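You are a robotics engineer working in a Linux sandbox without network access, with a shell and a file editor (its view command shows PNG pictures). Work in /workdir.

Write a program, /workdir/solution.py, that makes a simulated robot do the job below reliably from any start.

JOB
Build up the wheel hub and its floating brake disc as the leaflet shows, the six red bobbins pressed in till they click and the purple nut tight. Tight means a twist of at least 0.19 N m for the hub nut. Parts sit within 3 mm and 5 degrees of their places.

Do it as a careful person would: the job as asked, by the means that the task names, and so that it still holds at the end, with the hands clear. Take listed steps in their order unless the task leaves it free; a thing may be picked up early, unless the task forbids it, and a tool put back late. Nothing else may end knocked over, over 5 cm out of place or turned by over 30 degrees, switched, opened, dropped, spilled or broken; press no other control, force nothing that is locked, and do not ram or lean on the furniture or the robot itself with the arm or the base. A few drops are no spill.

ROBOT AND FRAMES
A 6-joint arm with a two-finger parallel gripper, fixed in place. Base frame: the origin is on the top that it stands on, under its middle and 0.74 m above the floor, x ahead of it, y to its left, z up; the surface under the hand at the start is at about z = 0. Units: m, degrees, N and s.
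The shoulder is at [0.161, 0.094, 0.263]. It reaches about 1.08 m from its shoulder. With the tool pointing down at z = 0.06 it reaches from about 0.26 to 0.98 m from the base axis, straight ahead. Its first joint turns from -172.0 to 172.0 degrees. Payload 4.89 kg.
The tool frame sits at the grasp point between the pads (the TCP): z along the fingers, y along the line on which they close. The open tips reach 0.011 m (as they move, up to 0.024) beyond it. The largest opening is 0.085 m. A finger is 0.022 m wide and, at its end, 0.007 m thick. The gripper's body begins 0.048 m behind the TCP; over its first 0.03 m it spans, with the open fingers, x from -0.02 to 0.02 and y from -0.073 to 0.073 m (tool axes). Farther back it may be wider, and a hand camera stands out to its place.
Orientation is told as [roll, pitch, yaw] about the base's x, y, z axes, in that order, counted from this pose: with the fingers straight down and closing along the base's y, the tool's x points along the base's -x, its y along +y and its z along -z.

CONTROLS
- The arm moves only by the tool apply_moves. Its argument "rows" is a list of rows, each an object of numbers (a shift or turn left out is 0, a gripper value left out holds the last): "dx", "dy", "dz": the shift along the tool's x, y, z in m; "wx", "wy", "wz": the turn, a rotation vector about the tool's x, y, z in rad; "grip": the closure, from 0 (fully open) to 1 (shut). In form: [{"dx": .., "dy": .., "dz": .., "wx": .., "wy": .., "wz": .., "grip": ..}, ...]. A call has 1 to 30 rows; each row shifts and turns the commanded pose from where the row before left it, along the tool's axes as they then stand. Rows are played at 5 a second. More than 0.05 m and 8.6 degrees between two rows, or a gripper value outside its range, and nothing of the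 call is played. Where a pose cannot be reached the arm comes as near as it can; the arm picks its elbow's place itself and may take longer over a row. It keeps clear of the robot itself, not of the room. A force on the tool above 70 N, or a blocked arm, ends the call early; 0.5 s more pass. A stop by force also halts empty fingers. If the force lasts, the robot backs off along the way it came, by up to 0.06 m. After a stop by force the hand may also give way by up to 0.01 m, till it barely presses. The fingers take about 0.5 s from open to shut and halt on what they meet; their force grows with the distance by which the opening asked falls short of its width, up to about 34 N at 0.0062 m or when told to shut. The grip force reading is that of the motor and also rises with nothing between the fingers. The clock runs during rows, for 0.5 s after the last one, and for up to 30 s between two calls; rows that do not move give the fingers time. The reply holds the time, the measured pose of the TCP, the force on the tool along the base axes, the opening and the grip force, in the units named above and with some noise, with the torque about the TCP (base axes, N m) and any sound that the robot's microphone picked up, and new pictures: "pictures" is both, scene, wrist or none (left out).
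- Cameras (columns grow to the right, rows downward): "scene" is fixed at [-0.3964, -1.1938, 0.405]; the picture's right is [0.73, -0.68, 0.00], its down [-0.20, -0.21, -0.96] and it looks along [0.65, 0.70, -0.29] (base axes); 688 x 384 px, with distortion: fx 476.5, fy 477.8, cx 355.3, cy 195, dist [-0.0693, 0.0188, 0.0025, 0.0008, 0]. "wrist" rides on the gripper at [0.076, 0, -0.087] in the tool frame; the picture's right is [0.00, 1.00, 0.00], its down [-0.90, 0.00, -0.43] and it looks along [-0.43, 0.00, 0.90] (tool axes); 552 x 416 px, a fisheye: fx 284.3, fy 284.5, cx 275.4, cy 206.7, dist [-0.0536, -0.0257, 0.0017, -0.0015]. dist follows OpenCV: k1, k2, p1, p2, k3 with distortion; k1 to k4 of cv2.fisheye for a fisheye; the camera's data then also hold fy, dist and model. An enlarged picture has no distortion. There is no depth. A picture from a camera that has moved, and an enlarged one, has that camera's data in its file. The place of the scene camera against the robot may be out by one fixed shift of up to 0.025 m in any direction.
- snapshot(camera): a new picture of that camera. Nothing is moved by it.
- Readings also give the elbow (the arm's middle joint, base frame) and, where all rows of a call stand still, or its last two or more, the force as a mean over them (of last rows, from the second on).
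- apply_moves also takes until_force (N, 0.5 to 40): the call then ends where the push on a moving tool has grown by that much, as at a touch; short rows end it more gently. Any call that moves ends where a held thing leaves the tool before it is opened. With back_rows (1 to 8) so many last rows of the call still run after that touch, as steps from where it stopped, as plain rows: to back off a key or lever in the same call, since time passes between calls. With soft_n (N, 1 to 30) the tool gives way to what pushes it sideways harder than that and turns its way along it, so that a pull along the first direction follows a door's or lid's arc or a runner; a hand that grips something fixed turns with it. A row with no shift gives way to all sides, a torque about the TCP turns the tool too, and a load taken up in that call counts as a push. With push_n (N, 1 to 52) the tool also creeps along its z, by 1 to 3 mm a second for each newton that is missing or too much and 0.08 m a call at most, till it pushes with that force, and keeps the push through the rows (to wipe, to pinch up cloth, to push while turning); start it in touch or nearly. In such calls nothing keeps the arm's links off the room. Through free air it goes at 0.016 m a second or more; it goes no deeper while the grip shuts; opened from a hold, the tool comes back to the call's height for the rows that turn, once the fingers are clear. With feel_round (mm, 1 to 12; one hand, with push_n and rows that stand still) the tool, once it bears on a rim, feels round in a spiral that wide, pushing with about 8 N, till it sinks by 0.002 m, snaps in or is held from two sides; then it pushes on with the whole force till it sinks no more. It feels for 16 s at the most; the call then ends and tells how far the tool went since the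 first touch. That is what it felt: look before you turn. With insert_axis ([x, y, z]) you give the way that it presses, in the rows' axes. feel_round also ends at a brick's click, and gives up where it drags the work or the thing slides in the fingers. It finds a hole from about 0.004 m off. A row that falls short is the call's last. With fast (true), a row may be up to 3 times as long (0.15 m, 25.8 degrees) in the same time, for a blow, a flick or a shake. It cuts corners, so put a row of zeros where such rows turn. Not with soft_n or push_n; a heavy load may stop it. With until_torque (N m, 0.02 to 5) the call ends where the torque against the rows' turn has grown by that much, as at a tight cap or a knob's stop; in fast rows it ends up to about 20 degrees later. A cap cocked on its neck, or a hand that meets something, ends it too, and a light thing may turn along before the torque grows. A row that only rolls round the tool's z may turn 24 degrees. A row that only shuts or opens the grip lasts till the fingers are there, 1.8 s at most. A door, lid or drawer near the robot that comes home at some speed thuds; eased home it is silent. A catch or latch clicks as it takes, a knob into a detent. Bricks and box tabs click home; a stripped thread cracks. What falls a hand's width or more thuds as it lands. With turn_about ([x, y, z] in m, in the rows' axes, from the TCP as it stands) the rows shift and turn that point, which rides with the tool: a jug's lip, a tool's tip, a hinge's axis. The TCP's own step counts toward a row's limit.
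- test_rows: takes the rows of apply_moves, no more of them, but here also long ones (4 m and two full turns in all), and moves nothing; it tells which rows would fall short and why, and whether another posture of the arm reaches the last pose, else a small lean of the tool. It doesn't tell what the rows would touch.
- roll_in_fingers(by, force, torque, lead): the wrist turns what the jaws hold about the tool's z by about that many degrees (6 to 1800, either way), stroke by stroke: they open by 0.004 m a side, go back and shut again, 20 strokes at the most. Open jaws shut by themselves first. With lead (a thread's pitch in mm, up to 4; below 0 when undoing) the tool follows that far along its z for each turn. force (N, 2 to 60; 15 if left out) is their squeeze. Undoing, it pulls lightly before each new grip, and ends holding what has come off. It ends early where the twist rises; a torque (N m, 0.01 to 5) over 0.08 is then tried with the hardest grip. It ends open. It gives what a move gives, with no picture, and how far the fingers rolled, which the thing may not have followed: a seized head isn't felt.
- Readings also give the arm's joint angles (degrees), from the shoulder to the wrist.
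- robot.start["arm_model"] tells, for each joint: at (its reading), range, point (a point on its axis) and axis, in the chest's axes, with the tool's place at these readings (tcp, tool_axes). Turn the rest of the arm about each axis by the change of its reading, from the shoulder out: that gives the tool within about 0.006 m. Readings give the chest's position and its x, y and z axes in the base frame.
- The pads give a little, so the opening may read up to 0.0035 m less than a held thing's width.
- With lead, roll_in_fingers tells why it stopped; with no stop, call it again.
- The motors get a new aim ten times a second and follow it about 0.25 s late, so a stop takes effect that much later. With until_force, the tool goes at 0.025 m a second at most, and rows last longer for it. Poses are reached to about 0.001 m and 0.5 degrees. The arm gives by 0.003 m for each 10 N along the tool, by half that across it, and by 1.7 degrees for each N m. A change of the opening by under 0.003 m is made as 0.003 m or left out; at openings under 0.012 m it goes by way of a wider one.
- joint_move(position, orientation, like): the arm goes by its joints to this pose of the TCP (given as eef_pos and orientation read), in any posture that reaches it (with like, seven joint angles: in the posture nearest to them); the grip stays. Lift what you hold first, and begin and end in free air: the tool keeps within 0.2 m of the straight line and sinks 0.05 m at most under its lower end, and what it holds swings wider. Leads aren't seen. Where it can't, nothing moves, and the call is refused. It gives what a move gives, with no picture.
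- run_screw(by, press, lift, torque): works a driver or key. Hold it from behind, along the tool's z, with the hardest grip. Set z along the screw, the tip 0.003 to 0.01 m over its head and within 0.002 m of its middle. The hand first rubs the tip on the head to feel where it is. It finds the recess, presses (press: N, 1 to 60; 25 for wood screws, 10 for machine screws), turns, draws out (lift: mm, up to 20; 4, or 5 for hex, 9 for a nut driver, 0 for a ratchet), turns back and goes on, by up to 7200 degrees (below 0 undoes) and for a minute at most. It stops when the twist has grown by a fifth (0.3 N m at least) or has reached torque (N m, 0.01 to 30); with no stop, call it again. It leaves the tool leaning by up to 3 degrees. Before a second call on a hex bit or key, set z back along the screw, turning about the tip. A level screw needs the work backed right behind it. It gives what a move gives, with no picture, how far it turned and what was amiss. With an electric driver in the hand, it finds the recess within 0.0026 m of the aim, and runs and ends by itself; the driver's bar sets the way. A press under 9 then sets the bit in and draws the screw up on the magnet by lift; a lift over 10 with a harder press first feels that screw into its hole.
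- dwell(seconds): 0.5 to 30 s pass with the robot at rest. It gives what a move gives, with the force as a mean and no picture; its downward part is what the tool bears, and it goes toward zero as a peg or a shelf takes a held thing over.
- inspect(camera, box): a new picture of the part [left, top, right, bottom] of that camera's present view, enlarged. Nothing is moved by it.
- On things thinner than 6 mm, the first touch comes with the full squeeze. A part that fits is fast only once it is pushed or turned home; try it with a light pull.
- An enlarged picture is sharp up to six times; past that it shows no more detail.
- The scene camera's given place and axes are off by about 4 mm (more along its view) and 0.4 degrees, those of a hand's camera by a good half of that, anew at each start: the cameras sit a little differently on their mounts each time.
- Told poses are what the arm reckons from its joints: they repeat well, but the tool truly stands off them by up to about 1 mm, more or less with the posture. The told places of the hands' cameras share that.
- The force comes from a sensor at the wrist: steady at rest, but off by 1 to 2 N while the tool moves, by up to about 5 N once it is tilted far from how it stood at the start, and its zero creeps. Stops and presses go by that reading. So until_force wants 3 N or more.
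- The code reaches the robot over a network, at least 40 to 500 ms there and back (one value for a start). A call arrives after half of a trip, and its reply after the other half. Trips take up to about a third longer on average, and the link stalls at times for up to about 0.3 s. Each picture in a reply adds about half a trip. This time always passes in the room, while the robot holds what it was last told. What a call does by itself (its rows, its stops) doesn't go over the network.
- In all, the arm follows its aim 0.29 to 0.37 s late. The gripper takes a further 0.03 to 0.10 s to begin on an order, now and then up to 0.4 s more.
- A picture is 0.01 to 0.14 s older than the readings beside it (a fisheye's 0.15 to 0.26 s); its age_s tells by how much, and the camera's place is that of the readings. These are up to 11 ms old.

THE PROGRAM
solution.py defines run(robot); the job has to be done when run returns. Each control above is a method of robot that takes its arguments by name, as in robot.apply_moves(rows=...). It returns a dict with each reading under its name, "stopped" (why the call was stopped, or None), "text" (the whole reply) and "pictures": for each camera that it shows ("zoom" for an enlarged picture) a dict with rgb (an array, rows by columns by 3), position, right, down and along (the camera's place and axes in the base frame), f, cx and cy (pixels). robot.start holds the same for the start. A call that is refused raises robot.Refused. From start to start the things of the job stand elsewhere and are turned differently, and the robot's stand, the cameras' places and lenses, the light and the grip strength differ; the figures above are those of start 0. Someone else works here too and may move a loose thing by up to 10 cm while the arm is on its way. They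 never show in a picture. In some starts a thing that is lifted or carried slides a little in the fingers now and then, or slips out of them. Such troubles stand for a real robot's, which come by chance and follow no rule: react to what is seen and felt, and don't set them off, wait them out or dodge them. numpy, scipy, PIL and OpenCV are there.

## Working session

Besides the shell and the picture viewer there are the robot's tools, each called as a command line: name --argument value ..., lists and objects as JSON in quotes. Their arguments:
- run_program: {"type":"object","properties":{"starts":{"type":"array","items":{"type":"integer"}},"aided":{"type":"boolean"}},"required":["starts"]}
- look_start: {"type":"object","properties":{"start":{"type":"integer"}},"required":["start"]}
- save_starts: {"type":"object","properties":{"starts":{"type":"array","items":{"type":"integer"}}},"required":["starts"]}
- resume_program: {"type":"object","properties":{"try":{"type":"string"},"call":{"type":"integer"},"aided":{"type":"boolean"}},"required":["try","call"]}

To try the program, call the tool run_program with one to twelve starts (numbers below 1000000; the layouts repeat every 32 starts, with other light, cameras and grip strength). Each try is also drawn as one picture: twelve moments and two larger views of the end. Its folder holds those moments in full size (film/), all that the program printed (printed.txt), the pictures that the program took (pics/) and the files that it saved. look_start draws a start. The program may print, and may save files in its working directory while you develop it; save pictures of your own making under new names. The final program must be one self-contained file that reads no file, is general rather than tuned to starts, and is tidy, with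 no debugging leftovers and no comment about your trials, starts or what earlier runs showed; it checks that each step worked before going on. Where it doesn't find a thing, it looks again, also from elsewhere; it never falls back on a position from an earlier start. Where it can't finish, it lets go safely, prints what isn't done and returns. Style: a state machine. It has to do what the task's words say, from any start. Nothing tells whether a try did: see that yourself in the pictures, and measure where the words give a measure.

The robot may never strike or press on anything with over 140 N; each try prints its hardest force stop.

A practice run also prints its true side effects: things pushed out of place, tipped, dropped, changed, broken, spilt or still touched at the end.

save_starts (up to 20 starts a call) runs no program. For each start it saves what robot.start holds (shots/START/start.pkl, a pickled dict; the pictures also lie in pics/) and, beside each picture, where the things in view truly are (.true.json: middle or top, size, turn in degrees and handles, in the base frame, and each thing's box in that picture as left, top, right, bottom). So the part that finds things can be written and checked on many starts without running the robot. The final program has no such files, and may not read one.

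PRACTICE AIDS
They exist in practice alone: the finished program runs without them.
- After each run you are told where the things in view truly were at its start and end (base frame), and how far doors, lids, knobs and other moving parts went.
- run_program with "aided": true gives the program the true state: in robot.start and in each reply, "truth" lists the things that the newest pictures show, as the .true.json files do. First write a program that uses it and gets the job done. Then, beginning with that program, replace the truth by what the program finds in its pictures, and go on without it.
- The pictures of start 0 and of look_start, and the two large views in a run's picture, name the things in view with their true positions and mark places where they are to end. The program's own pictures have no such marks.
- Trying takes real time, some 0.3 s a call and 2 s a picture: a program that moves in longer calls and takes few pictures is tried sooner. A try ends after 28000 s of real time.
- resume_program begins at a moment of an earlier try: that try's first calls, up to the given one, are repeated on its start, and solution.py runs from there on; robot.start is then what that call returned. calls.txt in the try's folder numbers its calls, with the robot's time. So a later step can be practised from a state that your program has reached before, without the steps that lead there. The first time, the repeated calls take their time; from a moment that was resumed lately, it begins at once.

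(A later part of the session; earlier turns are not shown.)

```bash
cd /workdir && cat my/src/i_assembly.py
```

```text
# ---------------------------------------------------------------------------------------------
# The job, as a state machine
# ---------------------------------------------------------------------------------------------

OVERVIEW = [(-0.2, 0.23), (0.08, 0.26), (0.02, -0.03), (-0.2, -0.06), (-0.18, -0.36), (0.15, -0.35)]   # from the hub
IN_HAND = np.array([3 * MM, 1 * MM, 1.5 * MM, 1.5, 4, 4])   # play of a held part; y is the closing line, z the part's axis
LAST_CHECKS = {CARRIER: (16 * MM,), DISC: (11 * MM, 6 * MM), BOBBIN: (15.5 * MM, 10.5 * MM)}    # heights over the seat
MOST_TRIES = 24             # at one step of the leaflet
MOST_HITCHES = 7
NUT_TORQUE, NUT_PITCH = 0.3, 1.5


def around(point, radius):
    return point + radius * np.vstack([np.eye(3), -np.eye(3)])


class Assembly:
    """Each state is a method that does one step, checks it and gives the next state."""

    def __init__(self, robot):
        self.robot, self.arm = robot, Arm(robot)
        self.bench, self.calibrated = None, False
        self.overviews, self.clues, self.shunned = [], [], []
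        self.part, self.fitting, self.errand = None, False, None
        self.berth, self.way_out, self.goal, self.grip_views = None, None, None, []
        self.tries = self.hitches = 0
        self.trouble = None

    def run(self):
        state = self.seek_hub
        while state:
            try:
                state = state()
            except (Hitch, self.robot.Refused) as hitch:
                print(f"Hitch in {state.__name__}: {hitch}")
                self.hitches += 1
                self.trouble = hitch
                if state == self.withdraw:
                    state = self.report
                elif self.hitches >= MOST_HITCHES:
                    state = self.withdraw
                else:
                    state = self.recover if self.bench else self.seek_hub

    # States: getting to know the bench

    def seek_hub(self):
        """Goes high over the table, to the side where the fixed camera shows the work, and finds the hub jig."""
        arm, seen = self.arm, spot_carrier(View(self.robot.start["pictures"]["scene"]))
        azimuth = heading(arm.tool.p if seen is None else seen) + (0, 20, -20)[self.hitches % 3]
        arm.travel(next(filter(arm.reaches, high_ways(arm.aim, azimuth)), [arm.aim]))
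        for out, yaw in itertools.product((0.42, 0.52), (0, 50, -50, 100, -100)):
            lookout = Pose(out * bearing_to(azimuth) + 0.36 * Z, tool_axes(azimuth + yaw))
            if arm.reaches([lookout]):
                arm.travel([lookout])
                hub = find_hub([arm.wide_look()], 0.55 * bearing_to(azimuth))
                if hub:
                    self.bench = Bench(hub, {LEAFLET: hub @ Pose(0.14 * X), BOARD: hub @ Pose(-0.15 * X)})
                    return self.survey
        raise Hitch("the hub jig is not to be seen")

    def survey(self):
        """Looks over the whole table, each time from other sides."""
        bench, before = self.bench, self.overviews
        self.overviews = []
        for index, (x, y) in enumerate(OVERVIEW):
            if self.go_to_view(bench.hub((x, y, 0)), 0.08, 0.4, (20, 6, 34), [view.tool for view in before[index:index + 1]]):
                self.overviews.append(self.arm.wide_look())
        if not self.overviews:
            raise Hitch("there is no way to look over the table")
        self.find_furniture()
        return self.take_stock if self.calibrated else self.calibrate

    def calibrate(self):
        """Finds the hub jig exactly, and with it how the camera sits on the hand."""
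        bench, views = self.bench, []
        for slants in ((44, 34), (6, 16), (44, 34), (6, 16), (26, 16)):
            if self.go_to_view(bench.hub(0.04 * Z), 0.06, 0.26, slants, [view.tool for view in views]):
                views.append(self.arm.close_look(bench.hub(HUB.outline[:, :3])))
        hub, share = gauge_hub(views, fit_shape(self.overviews, HUB, bench.hub, ON_A_LEVEL, windows=(6, 4, 2))[0], self.arm.mount)
        if len(views) < 3 or share < 0.45:
            raise Hitch("the hub jig did not show clearly")
        bench.hub, self.calibrated = hub, True
        self.find_furniture()
        return self.take_stock

    def take_stock(self):
        bench, views = self.bench, self.overviews
        known, bench.parts = bench.loose(), bench.fitted()
        clear, doubtful = find_loose_parts(views, bench, Counter(LEAFLET_ORDER[len(bench.parts):]))
        for found in clear:
            same = [part for part in known if part.shape is found.shape and part.examined and level_distance(part.middle, found.middle) < 6 * MM]
            bench.parts.append(same[0] if same and same[0] not in bench.parts else found)
        lost = [part for part in known if all(level_distance(part.middle, other.middle) > 0.015 for other in bench.loose(part.shape))]
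        self.clues = lost + doubtful
        for disc in bench.loose(DISC):
            if DISC_REST not in bench.furniture:
                bench.furniture[DISC_REST] = find_disc_rest(views, disc.pose)[0]
        return self.choose

    # States: one part

    def choose(self):
        """Takes the leaflet's next part, or first one that the disc would cover."""
        bench, shape = self.bench, self.bench.next_shape
        if shape is None:
            return self.withdraw
        if not bench.loose(shape):
            return self.search
        crowding = [part for part in bench.loose() if shape in (CARRIER, DISC) and part.shape not in (CARRIER, DISC) and bench.crowds_hub(part)]
        self.part = min(crowding or bench.loose(shape), key=lambda part: bench.from_hub(part.middle))
        self.fitting = not crowding
        return self.examine

    def search(self):
        """Looks closely at the places where the next part may be, as the look over the table has not shown it."""
        bench, shape = self.bench, self.bench.next_shape
        suspects = [part for part in self.clues if part.shape is shape] + [Part(shape, bench.seats(shape)[0])] * (shape is not BOBBIN)
        for part in suspects:
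            if self.measure(part) and all(math.dist(part.middle, other.middle) > 6 * MM for other in bench.parts):
                bench.parts.append(part)
                return self.choose
        raise Hitch(f"no {shape.name} is to be seen")

    def examine(self):
        self.count_try()
        if not self.measure(self.part):
            raise Hitch(f"the {self.part.shape.name} is not where it was seen")
        if self.fitting and self.bench.is_seated(self.part):
            return {BOBBIN: self.press, NUT: self.tighten}.get(self.part.shape, self.accept)
        return self.approach

    def approach(self):
        """Goes to the best grasp from which the part can be fitted, or else laid out better."""
        arm, bench, part = self.arm, self.bench, self.part
        spots = bench.free_spots(part)
        if part.pose.tilt > 40:
            errands = [Errand(part, spots), Errand(part, spots, righting=False)]
        else:
            errands = [Errand(part)] * self.fitting + [Errand(part, spots)] + [Towing(part)] * (part.shape is DISC)
        room = Room(bench, part)
        for errand in errands:
            for berth in itertools.islice(errand.grasps(room, arm.aim), 6):
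                if self.go_to(berth.hover, berth.opening, then=[berth.tool]):
                    self.errand, self.berth = errand, berth
                    return self.pick
        neighbours = sorted((other for other in bench.loose() if other is not part), key=lambda other: math.dist(other.middle, part.middle) - other.shape.radius)
        for other in neighbours[:3]:
            if any(next(errand.grasps(Room(bench, part, other), arm.aim), None) for errand in errands):
                if not other.examined and other.shape is BOBBIN and self.measure(other):
                    return self.approach
                self.part, self.fitting = other, False
                return self.examine
        raise Hitch(f"there is no way to take the {part.shape.name}")

    def pick(self):
        arm, part, berth, errand = self.arm, self.part, self.berth, self.errand
        room, tip = Room(self.bench, part), tip_reach(part.shape.width) * Z
        view = arm.close_look(around(berth.tool(tip) if part.shape is DISC else part.middle, part.shape.radius + 8 * MM))
        pose, share = refit([view], part.shape, part.pose, ON_A_LEVEL * [1, 1, 0, 0, 0, 0.1], room.solids)
        if share < GOOD_FIT or pose.distance_to(part.pose) > 3 * MM:
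            raise Hitch(f"the {part.shape.name} is no longer where it was")
        tool, part.pose = berth.tool.shifted(pose.p - part.pose.p), pose
        arm.align(tool.shifted(berth.back), tip, 1 * MM)
        arm.feel_to(tool, tip, 5)
        if math.dist(arm.tool(tip), tool(tip)) < 2.5 * MM:
            arm.align(tool, tip, 0.7 * MM)
            arm.set_opening(0)
            load = errand.load(arm.tool)
            path = errand.way_out(room, load) or errand.way_out(room, errand.load(tool))
            if path and abs(arm.opening - part.shape.width + 1 * MM) < 3.5 * MM:
                arm.load, self.way_out = load, path
                return self.tow if isinstance(errand, Towing) else self.lift
            arm.set_opening(berth.opening)
        arm.travel([berth.hover])
        part.examined = False
        raise Hitch(f"the fingers did not get hold of the {part.shape.name}")

    def lift(self):
        self.arm.travel(self.way_out)
        return self.carry

    def tow(self):
        """Brings the disc onto a prop, where the fingers can reach past its rim. If they lose it, it only settles on the table."""
        arm, load = self.arm, self.arm.load
        try:
            arm.travel(self.way_out)
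            arm.play([load.tipped(arm.aim, -a) for a in np.arange(0.5, TOWING_TILT - 2, 0.5)], until_force=4)
        except Hitch as hitch:
            print(f"Towing ended early: {hitch}")
        if arm.load:
            self.let_go_here(load)
        else:
            self.back_off()
        return self.examine

    def carry(self):
        """Brings the part over its goal and sees how it then sits in the fingers."""
        arm, room = self.arm, Room(self.bench, self.part)
        for _ in range(3):
            for self.goal, self.berth in itertools.islice(self.errand.placings(room, arm.load, arm.aim), 8):
                if self.go_to(self.berth.hover, then=[self.berth.tool]):
                    break
            else:
                raise Hitch(f"there is no way to put the {self.part.shape.name} down")
            if not self.check_grip():
                return self.lower if self.errand.spots is None else self.park
        raise Hitch(f"the {self.part.shape.name} keeps shifting in the fingers")

    def lower(self):
        """Lowers the part into its place by feel. A bobbin is only let go once it is well inside its hole."""
        arm, part, goal, load = self.arm, self.part, self.goal, self.arm.load
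        degrees = 0.5 if part.shape in (CARRIER, DISC) else 2.0

        def over(height):
            return load.tool_for(goal.shifted(height * Z)), load.grip.p

        arm.align(*over(self.berth.back[2]), (0.9 if part.shape in (BOBBIN, DISC) else 0.45) * MM, degrees)
        for index, height in enumerate(LAST_CHECKS.get(part.shape, ())):
            self.slide_down(*over(height))
            if index == 0 and part.shape is not CARRIER:
                goal = self.sight(goal)
            arm.align(*over(height), (1 if part.shape is CARRIER else 0.45) * MM, degrees)
        if self.slide_down(*over(5.5 * MM)):
            self.slide_down(*over(-1.5 * MM), force=5, pace=0.7 * MM, slack=4 * MM)
        part.pose, part.examined = arm.tool @ load.grip, part.shape is BOBBIN
        if part.shape is not BOBBIN:
            self.let_go()
            return self.examine
        if part.pose.p[2] > goal.p[2] + 3.6 * MM:
            arm.travel([self.berth.hover])
            self.count_try()
            return self.carry
        self.let_go()
        part.pose = goal
        return self.press

    def park(self):
        """Sets the part down on the table, or goes for another spot if something is in the way."""
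        if self.touch_down():
            self.let_go()
            return self.choose
        self.arm.travel([self.berth.hover])
        self.errand.spots = [spot for spot in self.errand.spots if level_distance(spot, self.goal.p) > 0.02]
        return self.carry

    def press(self):
        """Presses a bobbin with the shut fingertips, harder and harder until it clicks."""
        arm, part = self.arm, self.part
        seat = min(self.bench.seats(BOBBIN), key=part.pose.distance_to).shifted(-BOBBIN.travel * Z)
        head = np.r_[part.pose.p[:2], seat.p[2] + BOBBIN.height]
        room, here = Room(self.bench, part), posture(arm.aim).yaw
        tools = [Pose(head + tip_reach(0) * Z, tool_axes(yaw)) for yaw in range(0, 360, 15)]
        tools = [tool for tool in tools if posture(tool).strain < 0.8 and room.for_hand(tool, 0.03) > 4 * MM]
        for tool in sorted(tools, key=lambda tool: abs(posture(tool).yaw - here))[:4]:
            if self.go_to(tool.shifted(0.016 * Z), 0, then=[tool]):
                break
        else:
            raise Hitch("there is no way to press the bobbin")
        above, resting, arm.heard = arm.aim, arm.force[2], ""
        arm.align(above, tip_reach(0) * Z, 0.8 * MM)
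        arm.feel(-0.019 * Z, 4, pace=1.5 * MM)
        while "snap" not in arm.heard and arm.force[2] - resting < 48 and arm.aim.p[2] > tool.p[2] - 0.025:
            deeper = arm.aim.shifted(-9 / STIFFNESS * Z)
            arm.play([arm.aim.toward(deeper, 0.5)] + [deeper] * REST_ROWS)
        clicked = "snap" in arm.heard and arm.tool.p[2] < tool.p[2] + 2 * MM
        arm.travel([above])
        if clicked or self.measure(part) and self.bench.is_seated(part) and part.pose.p[2] < seat.p[2] + 0.6 * MM:
            return self.accept
        return self.examine

    def tighten(self):
        """Rolls the nut down in the fingers until it takes the torque, and sees that it has come down."""
        arm, part = self.arm, self.part
        home = self.bench.stack_top
        frames = [flat_pose([*home[:2], part.pose.p[2] + 4 * MM], yaw) for yaw in range(0, 360, 10)]
        tool = min((grasp_tool(frame, 0, NUT.width) for frame in frames), key=lambda tool: abs(posture(tool).yaw - heading(home) + 15))
        if not self.go_to(tool.shifted(HOVER * Z), NUT.width + 0.014, then=[tool]):
            raise Hitch("there is no way to turn the nut")
        arm.feel_to(tool, 0 * Z, 5)
        arm.align(tool, tip_reach(NUT.width) * Z, 0.6 * MM)
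        for _ in range(3):
            stopped = arm.note(self.robot.roll_in_fingers(by=1800, force=15, torque=NUT_TORQUE, lead=NUT_PITCH))
            if stopped or arm.tool.p[2] < tool.p[2] - NUT.travel - 1 * MM:
                break
        arm.aim = arm.tool
        arm.travel([arm.aim.shifted(HOVER * Z)])
        part.pose = part.pose.shifted((arm.tool.p[2] - HOVER - tool.p[2]) * Z)
        if stopped and "torque" in stopped and self.measure(part) and part.pose.p[2] < home[2] + 2 * MM:
            return self.accept
        return self.examine

    def accept(self):
        self.part.fitted = True
        self.tries = self.hitches = 0
        return self.choose

    # States: trouble, and the end

    def recover(self):
        self.back_off()
        return self.survey

    def withdraw(self):
        """Leaves the hand empty, open and well clear of the work."""
        if self.bench:
            self.back_off()
            self.go_to_view(self.bench.hub(-0.08 * X), 0.05, 0.42, (25, 10))
        return self.report

    def report(self):
        left = LEAFLET_ORDER[len(self.bench.fitted()) if self.bench else 0:]
        if left:
            print(f"Not finished: {self.trouble}. Not fitted: {', '.join(shape.name for shape in left)}.")
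        else:
            print("The hub is built up: all six bobbins have clicked and the nut is tight.")

    # Steps that several states share

    def count_try(self):
        self.tries += 1
        if self.tries > MOST_TRIES:
            self.hitches = MOST_HITCHES
            raise Hitch(f"the {self.part.shape.name} would not go in place")

    def go_to(self, tool, opening=None, then=()):
        """Travels to a tool pose from which the poses in then are in reach. Gives whether it found a way."""
        arm = self.arm
        narrowest = arm.opening if arm.load else min(arm.opening, opening)
        room = Room(self.bench, arm.load and arm.load.part)
        for path in itertools.islice(room.routes(arm.aim, tool, narrowest, arm.load), 3):
            if arm.reaches(path[1:] + list(then)):
                if not arm.load:
                    arm.set_opening(narrowest)
                arm.travel(path[1:])
                if not arm.load:
                    arm.set_opening(opening)
                return True
        return False

    def go_to_view(self, target, radius, distance, slants, taken=(), subject=None):
        """Goes where the camera shows a place well, shunning poses on the way to which the arm was once stopped."""
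        options = Room(self.bench, subject).viewpoints(self.arm.aim, target, radius, distance, slants, taken)
        options = (tool for tool in options if all(tool.distance_to(other) > 0.08 for other in self.shunned))
        for tool in itertools.islice(options, 6):
            self.shunned.append(tool)
            arrived = self.go_to(tool, WIDE_OPEN)
            self.shunned.pop()
            if arrived:
                return True
        return False

    def find_furniture(self):
        bench = self.bench
        for shape, expected in list(bench.furniture.items()):
            pose, share = find_furniture(self.overviews, shape, flat_pose([*expected.p[:2], bench.level], expected.yaw), STAND)
            if share > GOOD_FIT:
                bench.furniture[shape] = pose

    def measure(self, part):
        """Finds a part's pose from two sides, and from more if those do not show it clearly. Gives whether it did."""
        bench, shape, views = self.bench, part.shape, []
        distance = 0.17 + max(0, shape.radius - 0.04) * 1.7
        slants = (42, 52, 30) if shape is BOBBIN else (28, 42, 14)
        heights = bench.heights_at(part)
        places = [part.middle] + [np.r_[part.middle[:2], z] for z in heights if bench.on_spindle(part)]
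        extent = np.vstack([around(place, shape.radius + 14 * MM) for place in places])
        part.examined = False
        for _ in range(3):
            if self.go_to_view(part.middle, shape.radius, distance, slants, [view.tool for view in views], part):
                views.append(self.arm.close_look(extent))
            if len(views) >= 2:
                pose, share = recognise(views, shape, part.pose, heights, bench.solids(part))
                if share > GOOD_FIT:
                    part.pose, part.examined = flat_pose(pose.p, pose.yaw) if pose.tilt < 1.2 else pose, True
                    break
        return part.examined

    def check_grip(self, also=()):
        """Looks how the part sits in the fingers. Gives whether it has shifted much, and keeps the views."""
        arm, shape = self.arm, self.part.shape
        expected = arm.tool @ arm.load.grip
        centre = arm.tool(8 * MM * Z) if shape is DISC else expected(shape.height / 2 * Z)
        self.grip_views = [arm.close_look(np.vstack([around(centre, shape.radius + 8 * MM), *also]))]
        if shape is DISC:
            self.grip_views.append(arm.wide_look())
        across = unit(np.cross(arm.tool.R[:, 1], expected.axis))
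        axes = np.array([across, np.cross(expected.axis, across), expected.axis]).T
        play = IN_HAND * [1, 1, 1, 1, 1, shape.period > 0]
        pose, share = refit(self.grip_views, shape, expected, play, self.bench.solids(self.part), axes)
        if share < GOOD_FIT:
            raise Hitch(f"the {shape.name} does not sit well in the fingers")
        arm.load.grip = arm.tool.inverse() @ pose
        return pose.distance_to(expected) > 3 * MM or angle_between(pose.axis, expected.axis) > 3

    def sight(self, goal):
        """Corrects a goal from one look at both the held part and what it is to go into."""
        bench, arm = self.bench, self.arm
        if self.part.shape is BOBBIN:
            (mate,), shape, depth_play = bench.fitted(DISC), HOLE, 0
            expected = flat_pose([*goal.p[:2], mate.pose.p[2] + 4 * MM])
        else:
            (mate,), shape, depth_play = bench.fitted(CARRIER), CARRIER, 1 * MM
            expected = mate.pose
        self.check_grip(also=[around(expected.p, 8 * MM)] if shape is HOLE else [])
        solids = bench.solids(self.part, mate) + placed(self.part.shape.solids, arm.tool @ arm.load.grip)
        play = np.array([10 * MM, 10 * MM, depth_play, 0, 0, 0])
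        pose, share = fit_shape(self.grip_views, shape, expected, play, solids, windows=(2.2, 1.5, 0.9, 0.6))
        return goal.shifted((pose.p - expected.p) * [1, 1, 0]) if share > GOOD_FIT else goal

    def slide_down(self, target, point, force=7, pace=4 * MM, slack=0.5 * MM):
        """Lowers the held part. Where it catches, it gives way and rubs round for the way in. Gives whether it got there."""
        arm, resting = self.arm, self.arm.force
        for radius in (1 * MM, 1.4 * MM, 2 * MM, None):
            drop = min(0, (target(point) - arm.tool(point))[2])
            if not arm.feel(drop * Z, force, pace) or (arm.tool(point) - target(point))[2] < slack:
                return True
            if radius:
                yielding = np.clip((arm.force - resting) * [1, 1, 0] / (2 * STIFFNESS), -MM, MM)
                centre = arm.aim.shifted(yielding - 1 * MM * Z)
                arm.play([centre.shifted(radius * bearing_to(a)) for a in range(0, 390, 30)] + [centre] * REST_ROWS)
        return False

    def let_go(self):
        arm = self.arm
        arm.set_opening(self.berth.opening)
        arm.load = None
        arm.travel([arm.aim.shifted(self.berth.back + (self.berth.tool.p[2] - arm.aim.p[2]) * Z)])

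    def let_go_here(self, load):
        load.part.pose, load.part.examined = self.arm.tool @ load.grip, False
        self.berth = Berth(self.arm.aim, load.part.shape.width + 8 * MM, HOVER * Z, 0)
        self.let_go()

    def touch_down(self):
        """Lowers the held part onto its spot on the table. Gives whether it got there."""
        arm, load = self.arm, self.arm.load
        target = load.tool_for(self.goal)
        arm.align(target.shifted(self.berth.back), load.grip.p, 2 * MM)
        if not arm.feel_to(target.shifted(4 * MM * Z), load.grip.p, 5, pace=3 * MM):
            arm.feel_to(target.shifted(-1.5 * MM * Z), load.grip.p, 4, pace=0.7 * MM)
        load.part.pose, load.part.examined = arm.tool @ load.grip, False
        return load.part.pose.p[2] < self.goal.p[2] + 4 * MM

    def back_off(self):
        """Frees the hand of what it holds, and takes it up by the freest of a few straight ways."""
        arm = self.arm
        if arm.load:
            self.set_down()
        if arm.tool.p[2] < self.bench.level + 0.2:
            room, outward = Room(self.bench, self.part), unit((arm.tool.p - BASE_AXIS) * [1, 1, 0])
            ways = 0.07 * unit(np.array([Z, Z - arm.tool.axis, -arm.tool.axis, outward + 0.3 * Z]))
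            arm.feel(max(ways, key=lambda way: sum(min(room.for_hand(arm.aim.shifted(share * way), arm.opening), 4 * MM)
                                                   for share in (0.1, 0.3, 0.6, 1))), 15, pace=5 * MM)

    def set_down(self):
        """Puts the held part on a free spot or, failing that, on what lies beneath it: so with the disc, or a part that sticks."""
        arm, load, part = self.arm, self.arm.load, self.arm.load.part
        if part.shape is not DISC and not arm.feel(max(0, self.bench.lift_over(arm.tool @ load.grip)) * Z, 15):
            room, spots = Room(self.bench, part), self.bench.free_spots(part)
            for errand in (Errand(part, spots), Errand(part, spots, righting=False)):
                for self.goal, self.berth in itertools.islice(errand.placings(room, load, arm.aim), 6):
                    if self.go_to(self.berth.hover, then=[self.berth.tool]):
                        self.touch_down()
                        return self.let_go()
        arm.load = None
        while arm.aim.p[2] > self.bench.level and not arm.feel(-0.03 * Z, 11 if part.shape is DISC else 4, pace=2 * MM):
            continue
        self.let_go_here(load)


def run(robot):
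    Assembly(robot).run()
```

```bash
cd /workdir && cp -r my/src my/src_038 && awk 'length>120 {print FILENAME":"FNR":"length": "$0}' my/src/*.py | sed 's#my/src/##'; cat my/ed.py
```

```text
b_shapes.py:52:121:     return Solid(np.array([x - radius, y - radius, z[0]]) * MM, np.array([x + radius, y + radius, z[1]]) * MM, bore * MM)
b_shapes.py:137:132:     return Shape(name, [tube(bore, radius, (0, height))], edges, other_edges, period, 2 * radius * MM, height / 4 * MM, travel * MM)
b_shapes.py:153:127:                ([(8.5, 9.9), (8.5, 18.85), (7.55, 20)], [(4.8, 1.35), (3.6, 0), (4.8, 10)])]      # of its head and of its stem
b_shapes.py:154:123: BOBBIN = Shape("bobbin", [tube(0, 8.5, (10, 18.9)), tube(0, 7.5, (18, 20)), tube(0, 4.8, (1.3, 10)), tube(0, 3.6, (0, 2))],
b_shapes.py:158:125: BEARING = ring_shape("bearing", 17.8, 27.5, 10, [(17.9, 8.8), (20.4, 9.1), (25.1, 8.9), (27.5, 9), (17.8, 0.6), (27.5, 0.5)])
b_shapes.py:180:124: LEAFLET = Shape("leaflet", [box((0, 45), (-210, 210), (0, 306), Pose(R=turn(Y, 30))), box((60, 195), (-210, 210), (0, 110)),
c_robot.py:20:127:     return float(np.interp(opening / MM, [0, 8.3, 17, 25, 30, 42, 54, 64, 72, 85], [1, .9, .8, .7, .65, .5, .36, .25, .15, 0]))
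c_robot.py:79:125:     strain = max(0, (cosine - 0.8) / 0.17, (np.degrees(bend) - 142) / 15.5, (abs(roll) - 145) / 25, (abs(swivel) - 145) / 20,
c_robot.py:82:138:     balls = np.vstack([np.c_[forearm[3:], np.full(6, 0.05)], np.c_[np.linspace(knuckle, wrist + WRIST_LINK * back, 3), np.full(3, 0.062)],
d_vision.py:173:121:     seen = np.any([view.sees(pose(outline[:, :3]), placed(shape.solids, pose) + list(solids)) for view in views], axis=0)
d_vision.py:199:126:     families = [[nudged(middle, change * spread, np.eye(3)) for change in random.uniform(-1, 1, (1500, 6))] for _ in range(4)]
d_vision.py:202:130:             poses = [pose for pose in poses if pose.p[2] - shape.radius * np.hypot(*pose.axis[:2]) > heights[0] - 4 * MM] or poses
d_vision.py:249:136:             pairs.append((view, scale, shape.outline[use, :3], (uv + offset[:, None] * across)[use], across[use] / max(0.6, reach / 3)))
d_vision.py:311:124:     starts = [Pose(middle + 2 * MM * axis, swing(Z, axis)) for axis in [Z, -Z] + [bearing_to(a) for a in range(0, 360, 60)]]
d_vision.py:313:122:     return guesses + [Pose(guess(BOBBIN_HEAD), start.R) @ Pose(-BOBBIN_HEAD) for guess, start in zip(guesses[:2], starts)]
d_vision.py:317:129:     """The pose of a part, between two heights, from close views of the place where it is thought to be, and how well it fits."""
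d_vision.py:321:132:         fits = [(pose, share) for pose, share in fits if heights[0] - 2.5 * MM < pose(shape.skin)[:, 2].min() < heights[1] + 5 * MM]
e_find.py:44:122:         return cv2.convexHull(self.points[labels == 1 + np.argmax(stats[1:, cv2.CC_STAT_AREA])][:, :2].astype(np.float32))
e_find.py:104:126:         pose, share = fit_shape(views, HUB, hub, ANY_WAY * [1, 1, 1, 0, 0, 1], STAND, (5, 3, 1.5, 0.9, 0.6, 0.6), mount=mount)
e_find.py:112:129:     tries = [search_shape(views, shape, near.spun(a), span, solids, any_turn=False) for a in (-6, 0, 6) for span in (0.05, 0.13)]
e_find.py:113:128:     return max((fit_shape(views, shape, pose, ON_A_LEVEL, solids, windows=(9, 5, 3)) for pose in tries), key=lambda fit: fit[1])
e_find.py:138:128:             return bench.from_hub(place) < covered and all(level_distance(place, b.pose.p) > 0.012 for b in bench.fitted(shape))
e_find.py:140:140:         places = [(place, 22 * MM if shape is DISC else 0) for place in (middle if shape is DISC else low).find(shape, count + 2, on_table)]
e_find.py:147:140:                 pose, share = fit_shape(views, shape, search_shape(views, shape, rough, 8 * MM, solids), ON_A_LEVEL, solids, windows=(3, 2))
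e_find.py:148:136:             if len(found) < count and all(level_distance(pose.p, other.pose.p) > 1.7 * shape.radius for other in found) and share > 0.4:
g_plan.py:46:128:         return self.hub.p + Z * (36 * MM + sum(part.shape.height for part in self.fitted() if part.shape not in (DISC, BOBBIN)))
g_plan.py:79:121:             return [flat_pose(self.hub.p + 41 * MM * Z, self.fitted(CARRIER)[0].pose.yaw + a) for a in range(0, 360, 60)]
g_plan.py:118:125:                     and all(posture(tool).strain < 0.25 and whole.for_hand(tool, WIDE_OPEN) > 0.01 for tool in above[::-1])):
g_plan.py:219:125:             points = [tool(hand_skin(round(opening / MM))[0])] + ([(tool @ load.grip)(load.part.shape.skin)] if load else [])
g_plan.py:252:128:             if self.for_hand(tool, WIDE_OPEN) < TRAVEL_ROOM or self.for_hand(tool, 0) < 5 * MM or tool.p[2] < self.level + 0.06:
g_plan.py:260:126:     """Paths, easiest first, that take the hand high over the table toward an azimuth. Some swivel clear of the post first."""
g_plan.py:266:121:     return sorted(paths, key=lambda path: sum(posture(tool).strain ** 2 for tool in traced([start] + path, 0.02, 5)[2:]))
g_plan.py:298:124:         return [(cost, frame) for level, cost in ((shape.tip_level, 0), (-6 * MM, 12)) for frame in rim_frames(pose, level)]
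g_plan.py:305:135:     return [(0, flat_pose(pose(BOBBIN_HEAD) - depth * MM * Z, heading(pose.axis) + flip)) for depth in (6.8, 4.5) for flip in (0, 180)]
g_plan.py:402:126:     """A disc that lies too flat for a firm grasp. Held by the very fingertips, it is slid up to a prop and tipped onto it."""
g_plan.py:410:135:         props = [solid for shape, pose in room.bench.furniture.items() if shape is not LEAFLET for solid in placed(shape.solids, pose)]
g_plan.py:417:134:             far = next((far for far in np.arange(0.01, 0.34, 0.005) if distance_to_any(props, rim + far * way).min() < -6 * MM), None)
g_plan.py:430:125:             return path and (cost + berth.cost + 100 * tool.distance_to(path[0]) + 900 * path[1].distance_to(path[2]), berth)
g_plan.py:433:123:         tools = [grasp_tool(frame, 0, DISC.width) for frame in rim_frames(disc, 1.1 * MM + max(0, room.level - disc.p[2]))]
g_plan.py:434:135:         return best_first([(20 * posture(tool).strain + 0.02 * abs(posture(tool).yaw - here_yaw), tool) for tool in tools], judged, 12)
h_arm.py:87:121:         """Goes through free air, easing in and out of each leg of a path. The heavy disc goes by feel, in short hops."""
i_assembly.py:6:123: IN_HAND = np.array([3 * MM, 1 * MM, 1.5 * MM, 1.5, 4, 4])   # play of a held part; y is the closing line, z the part's axis
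i_assembly.py:67:126:             if self.go_to_view(bench.hub((x, y, 0)), 0.08, 0.4, (20, 6, 34), [view.tool for view in before[index:index + 1]]):
i_assembly.py:80:130:         hub, share = gauge_hub(views, fit_shape(self.overviews, HUB, bench.hub, ON_A_LEVEL, windows=(6, 4, 2))[0], self.arm.mount)
i_assembly.py:92:145:             same = [part for part in known if part.shape is found.shape and part.examined and level_distance(part.middle, found.middle) < 6 * MM]
i_assembly.py:94:134:         lost = [part for part in known if all(level_distance(part.middle, other.middle) > 0.015 for other in bench.loose(part.shape))]
i_assembly.py:110:144:         crowding = [part for part in bench.loose() if shape in (CARRIER, DISC) and part.shape not in (CARRIER, DISC) and bench.crowds_hub(part)]
i_assembly.py:118:134:         suspects = [part for part in self.clues if part.shape is shape] + [Part(shape, bench.seats(shape)[0])] * (shape is not BOBBIN)
i_assembly.py:147:161:         neighbours = sorted((other for other in bench.loose() if other is not part), key=lambda other: math.dist(other.middle, part.middle) - other.shape.radius)
i_assembly.py:159:121:         view = arm.close_look(around(berth.tool(tip) if part.shape is DISC else part.middle, part.shape.radius + 8 * MM))
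i_assembly.py:184:131:         """Brings the disc onto a prop, where the fingers can reach past its rim. If they lose it, it only settles on the table."""
i_assembly.py:277:135:         tool = min((grasp_tool(frame, 0, NUT.width) for frame in frames), key=lambda tool: abs(posture(tool).yaw - heading(home) + 15))
i_assembly.py:356:127:             pose, share = find_furniture(self.overviews, shape, flat_pose([*expected.p[:2], bench.level], expected.yaw), STAND)
i_assembly.py:412:125:         """Lowers the held part. Where it catches, it gives way and rubs round for the way in. Gives whether it got there."""
i_assembly.py:457:131:         """Puts the held part on a free spot or, failing that, on what lies beneath it: so with the disc, or a part that sticks."""
def sub(f,a,b):
    p='/workdir/my/src/'+f if not f.startswith('my/') else '/workdir/'+f
    s=open(p).read(); assert s.count(a)==1,(f,s.count(a),a); open(p,'w').write(s.replace(a,b))
def between(f,a,b,new):
    """replace from the start of a up to (not including) b"""
    p='/workdir/my/src/'+f if not f.startswith('my/') else '/workdir/'+f
    s=open(p).read(); assert s.count(a)==1,(f,s.count(a),a); i=s.index(a); j=s.index(b,i+1) if b else len(s); open(p,'w').write(s[:i]+new+s[j:])
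```

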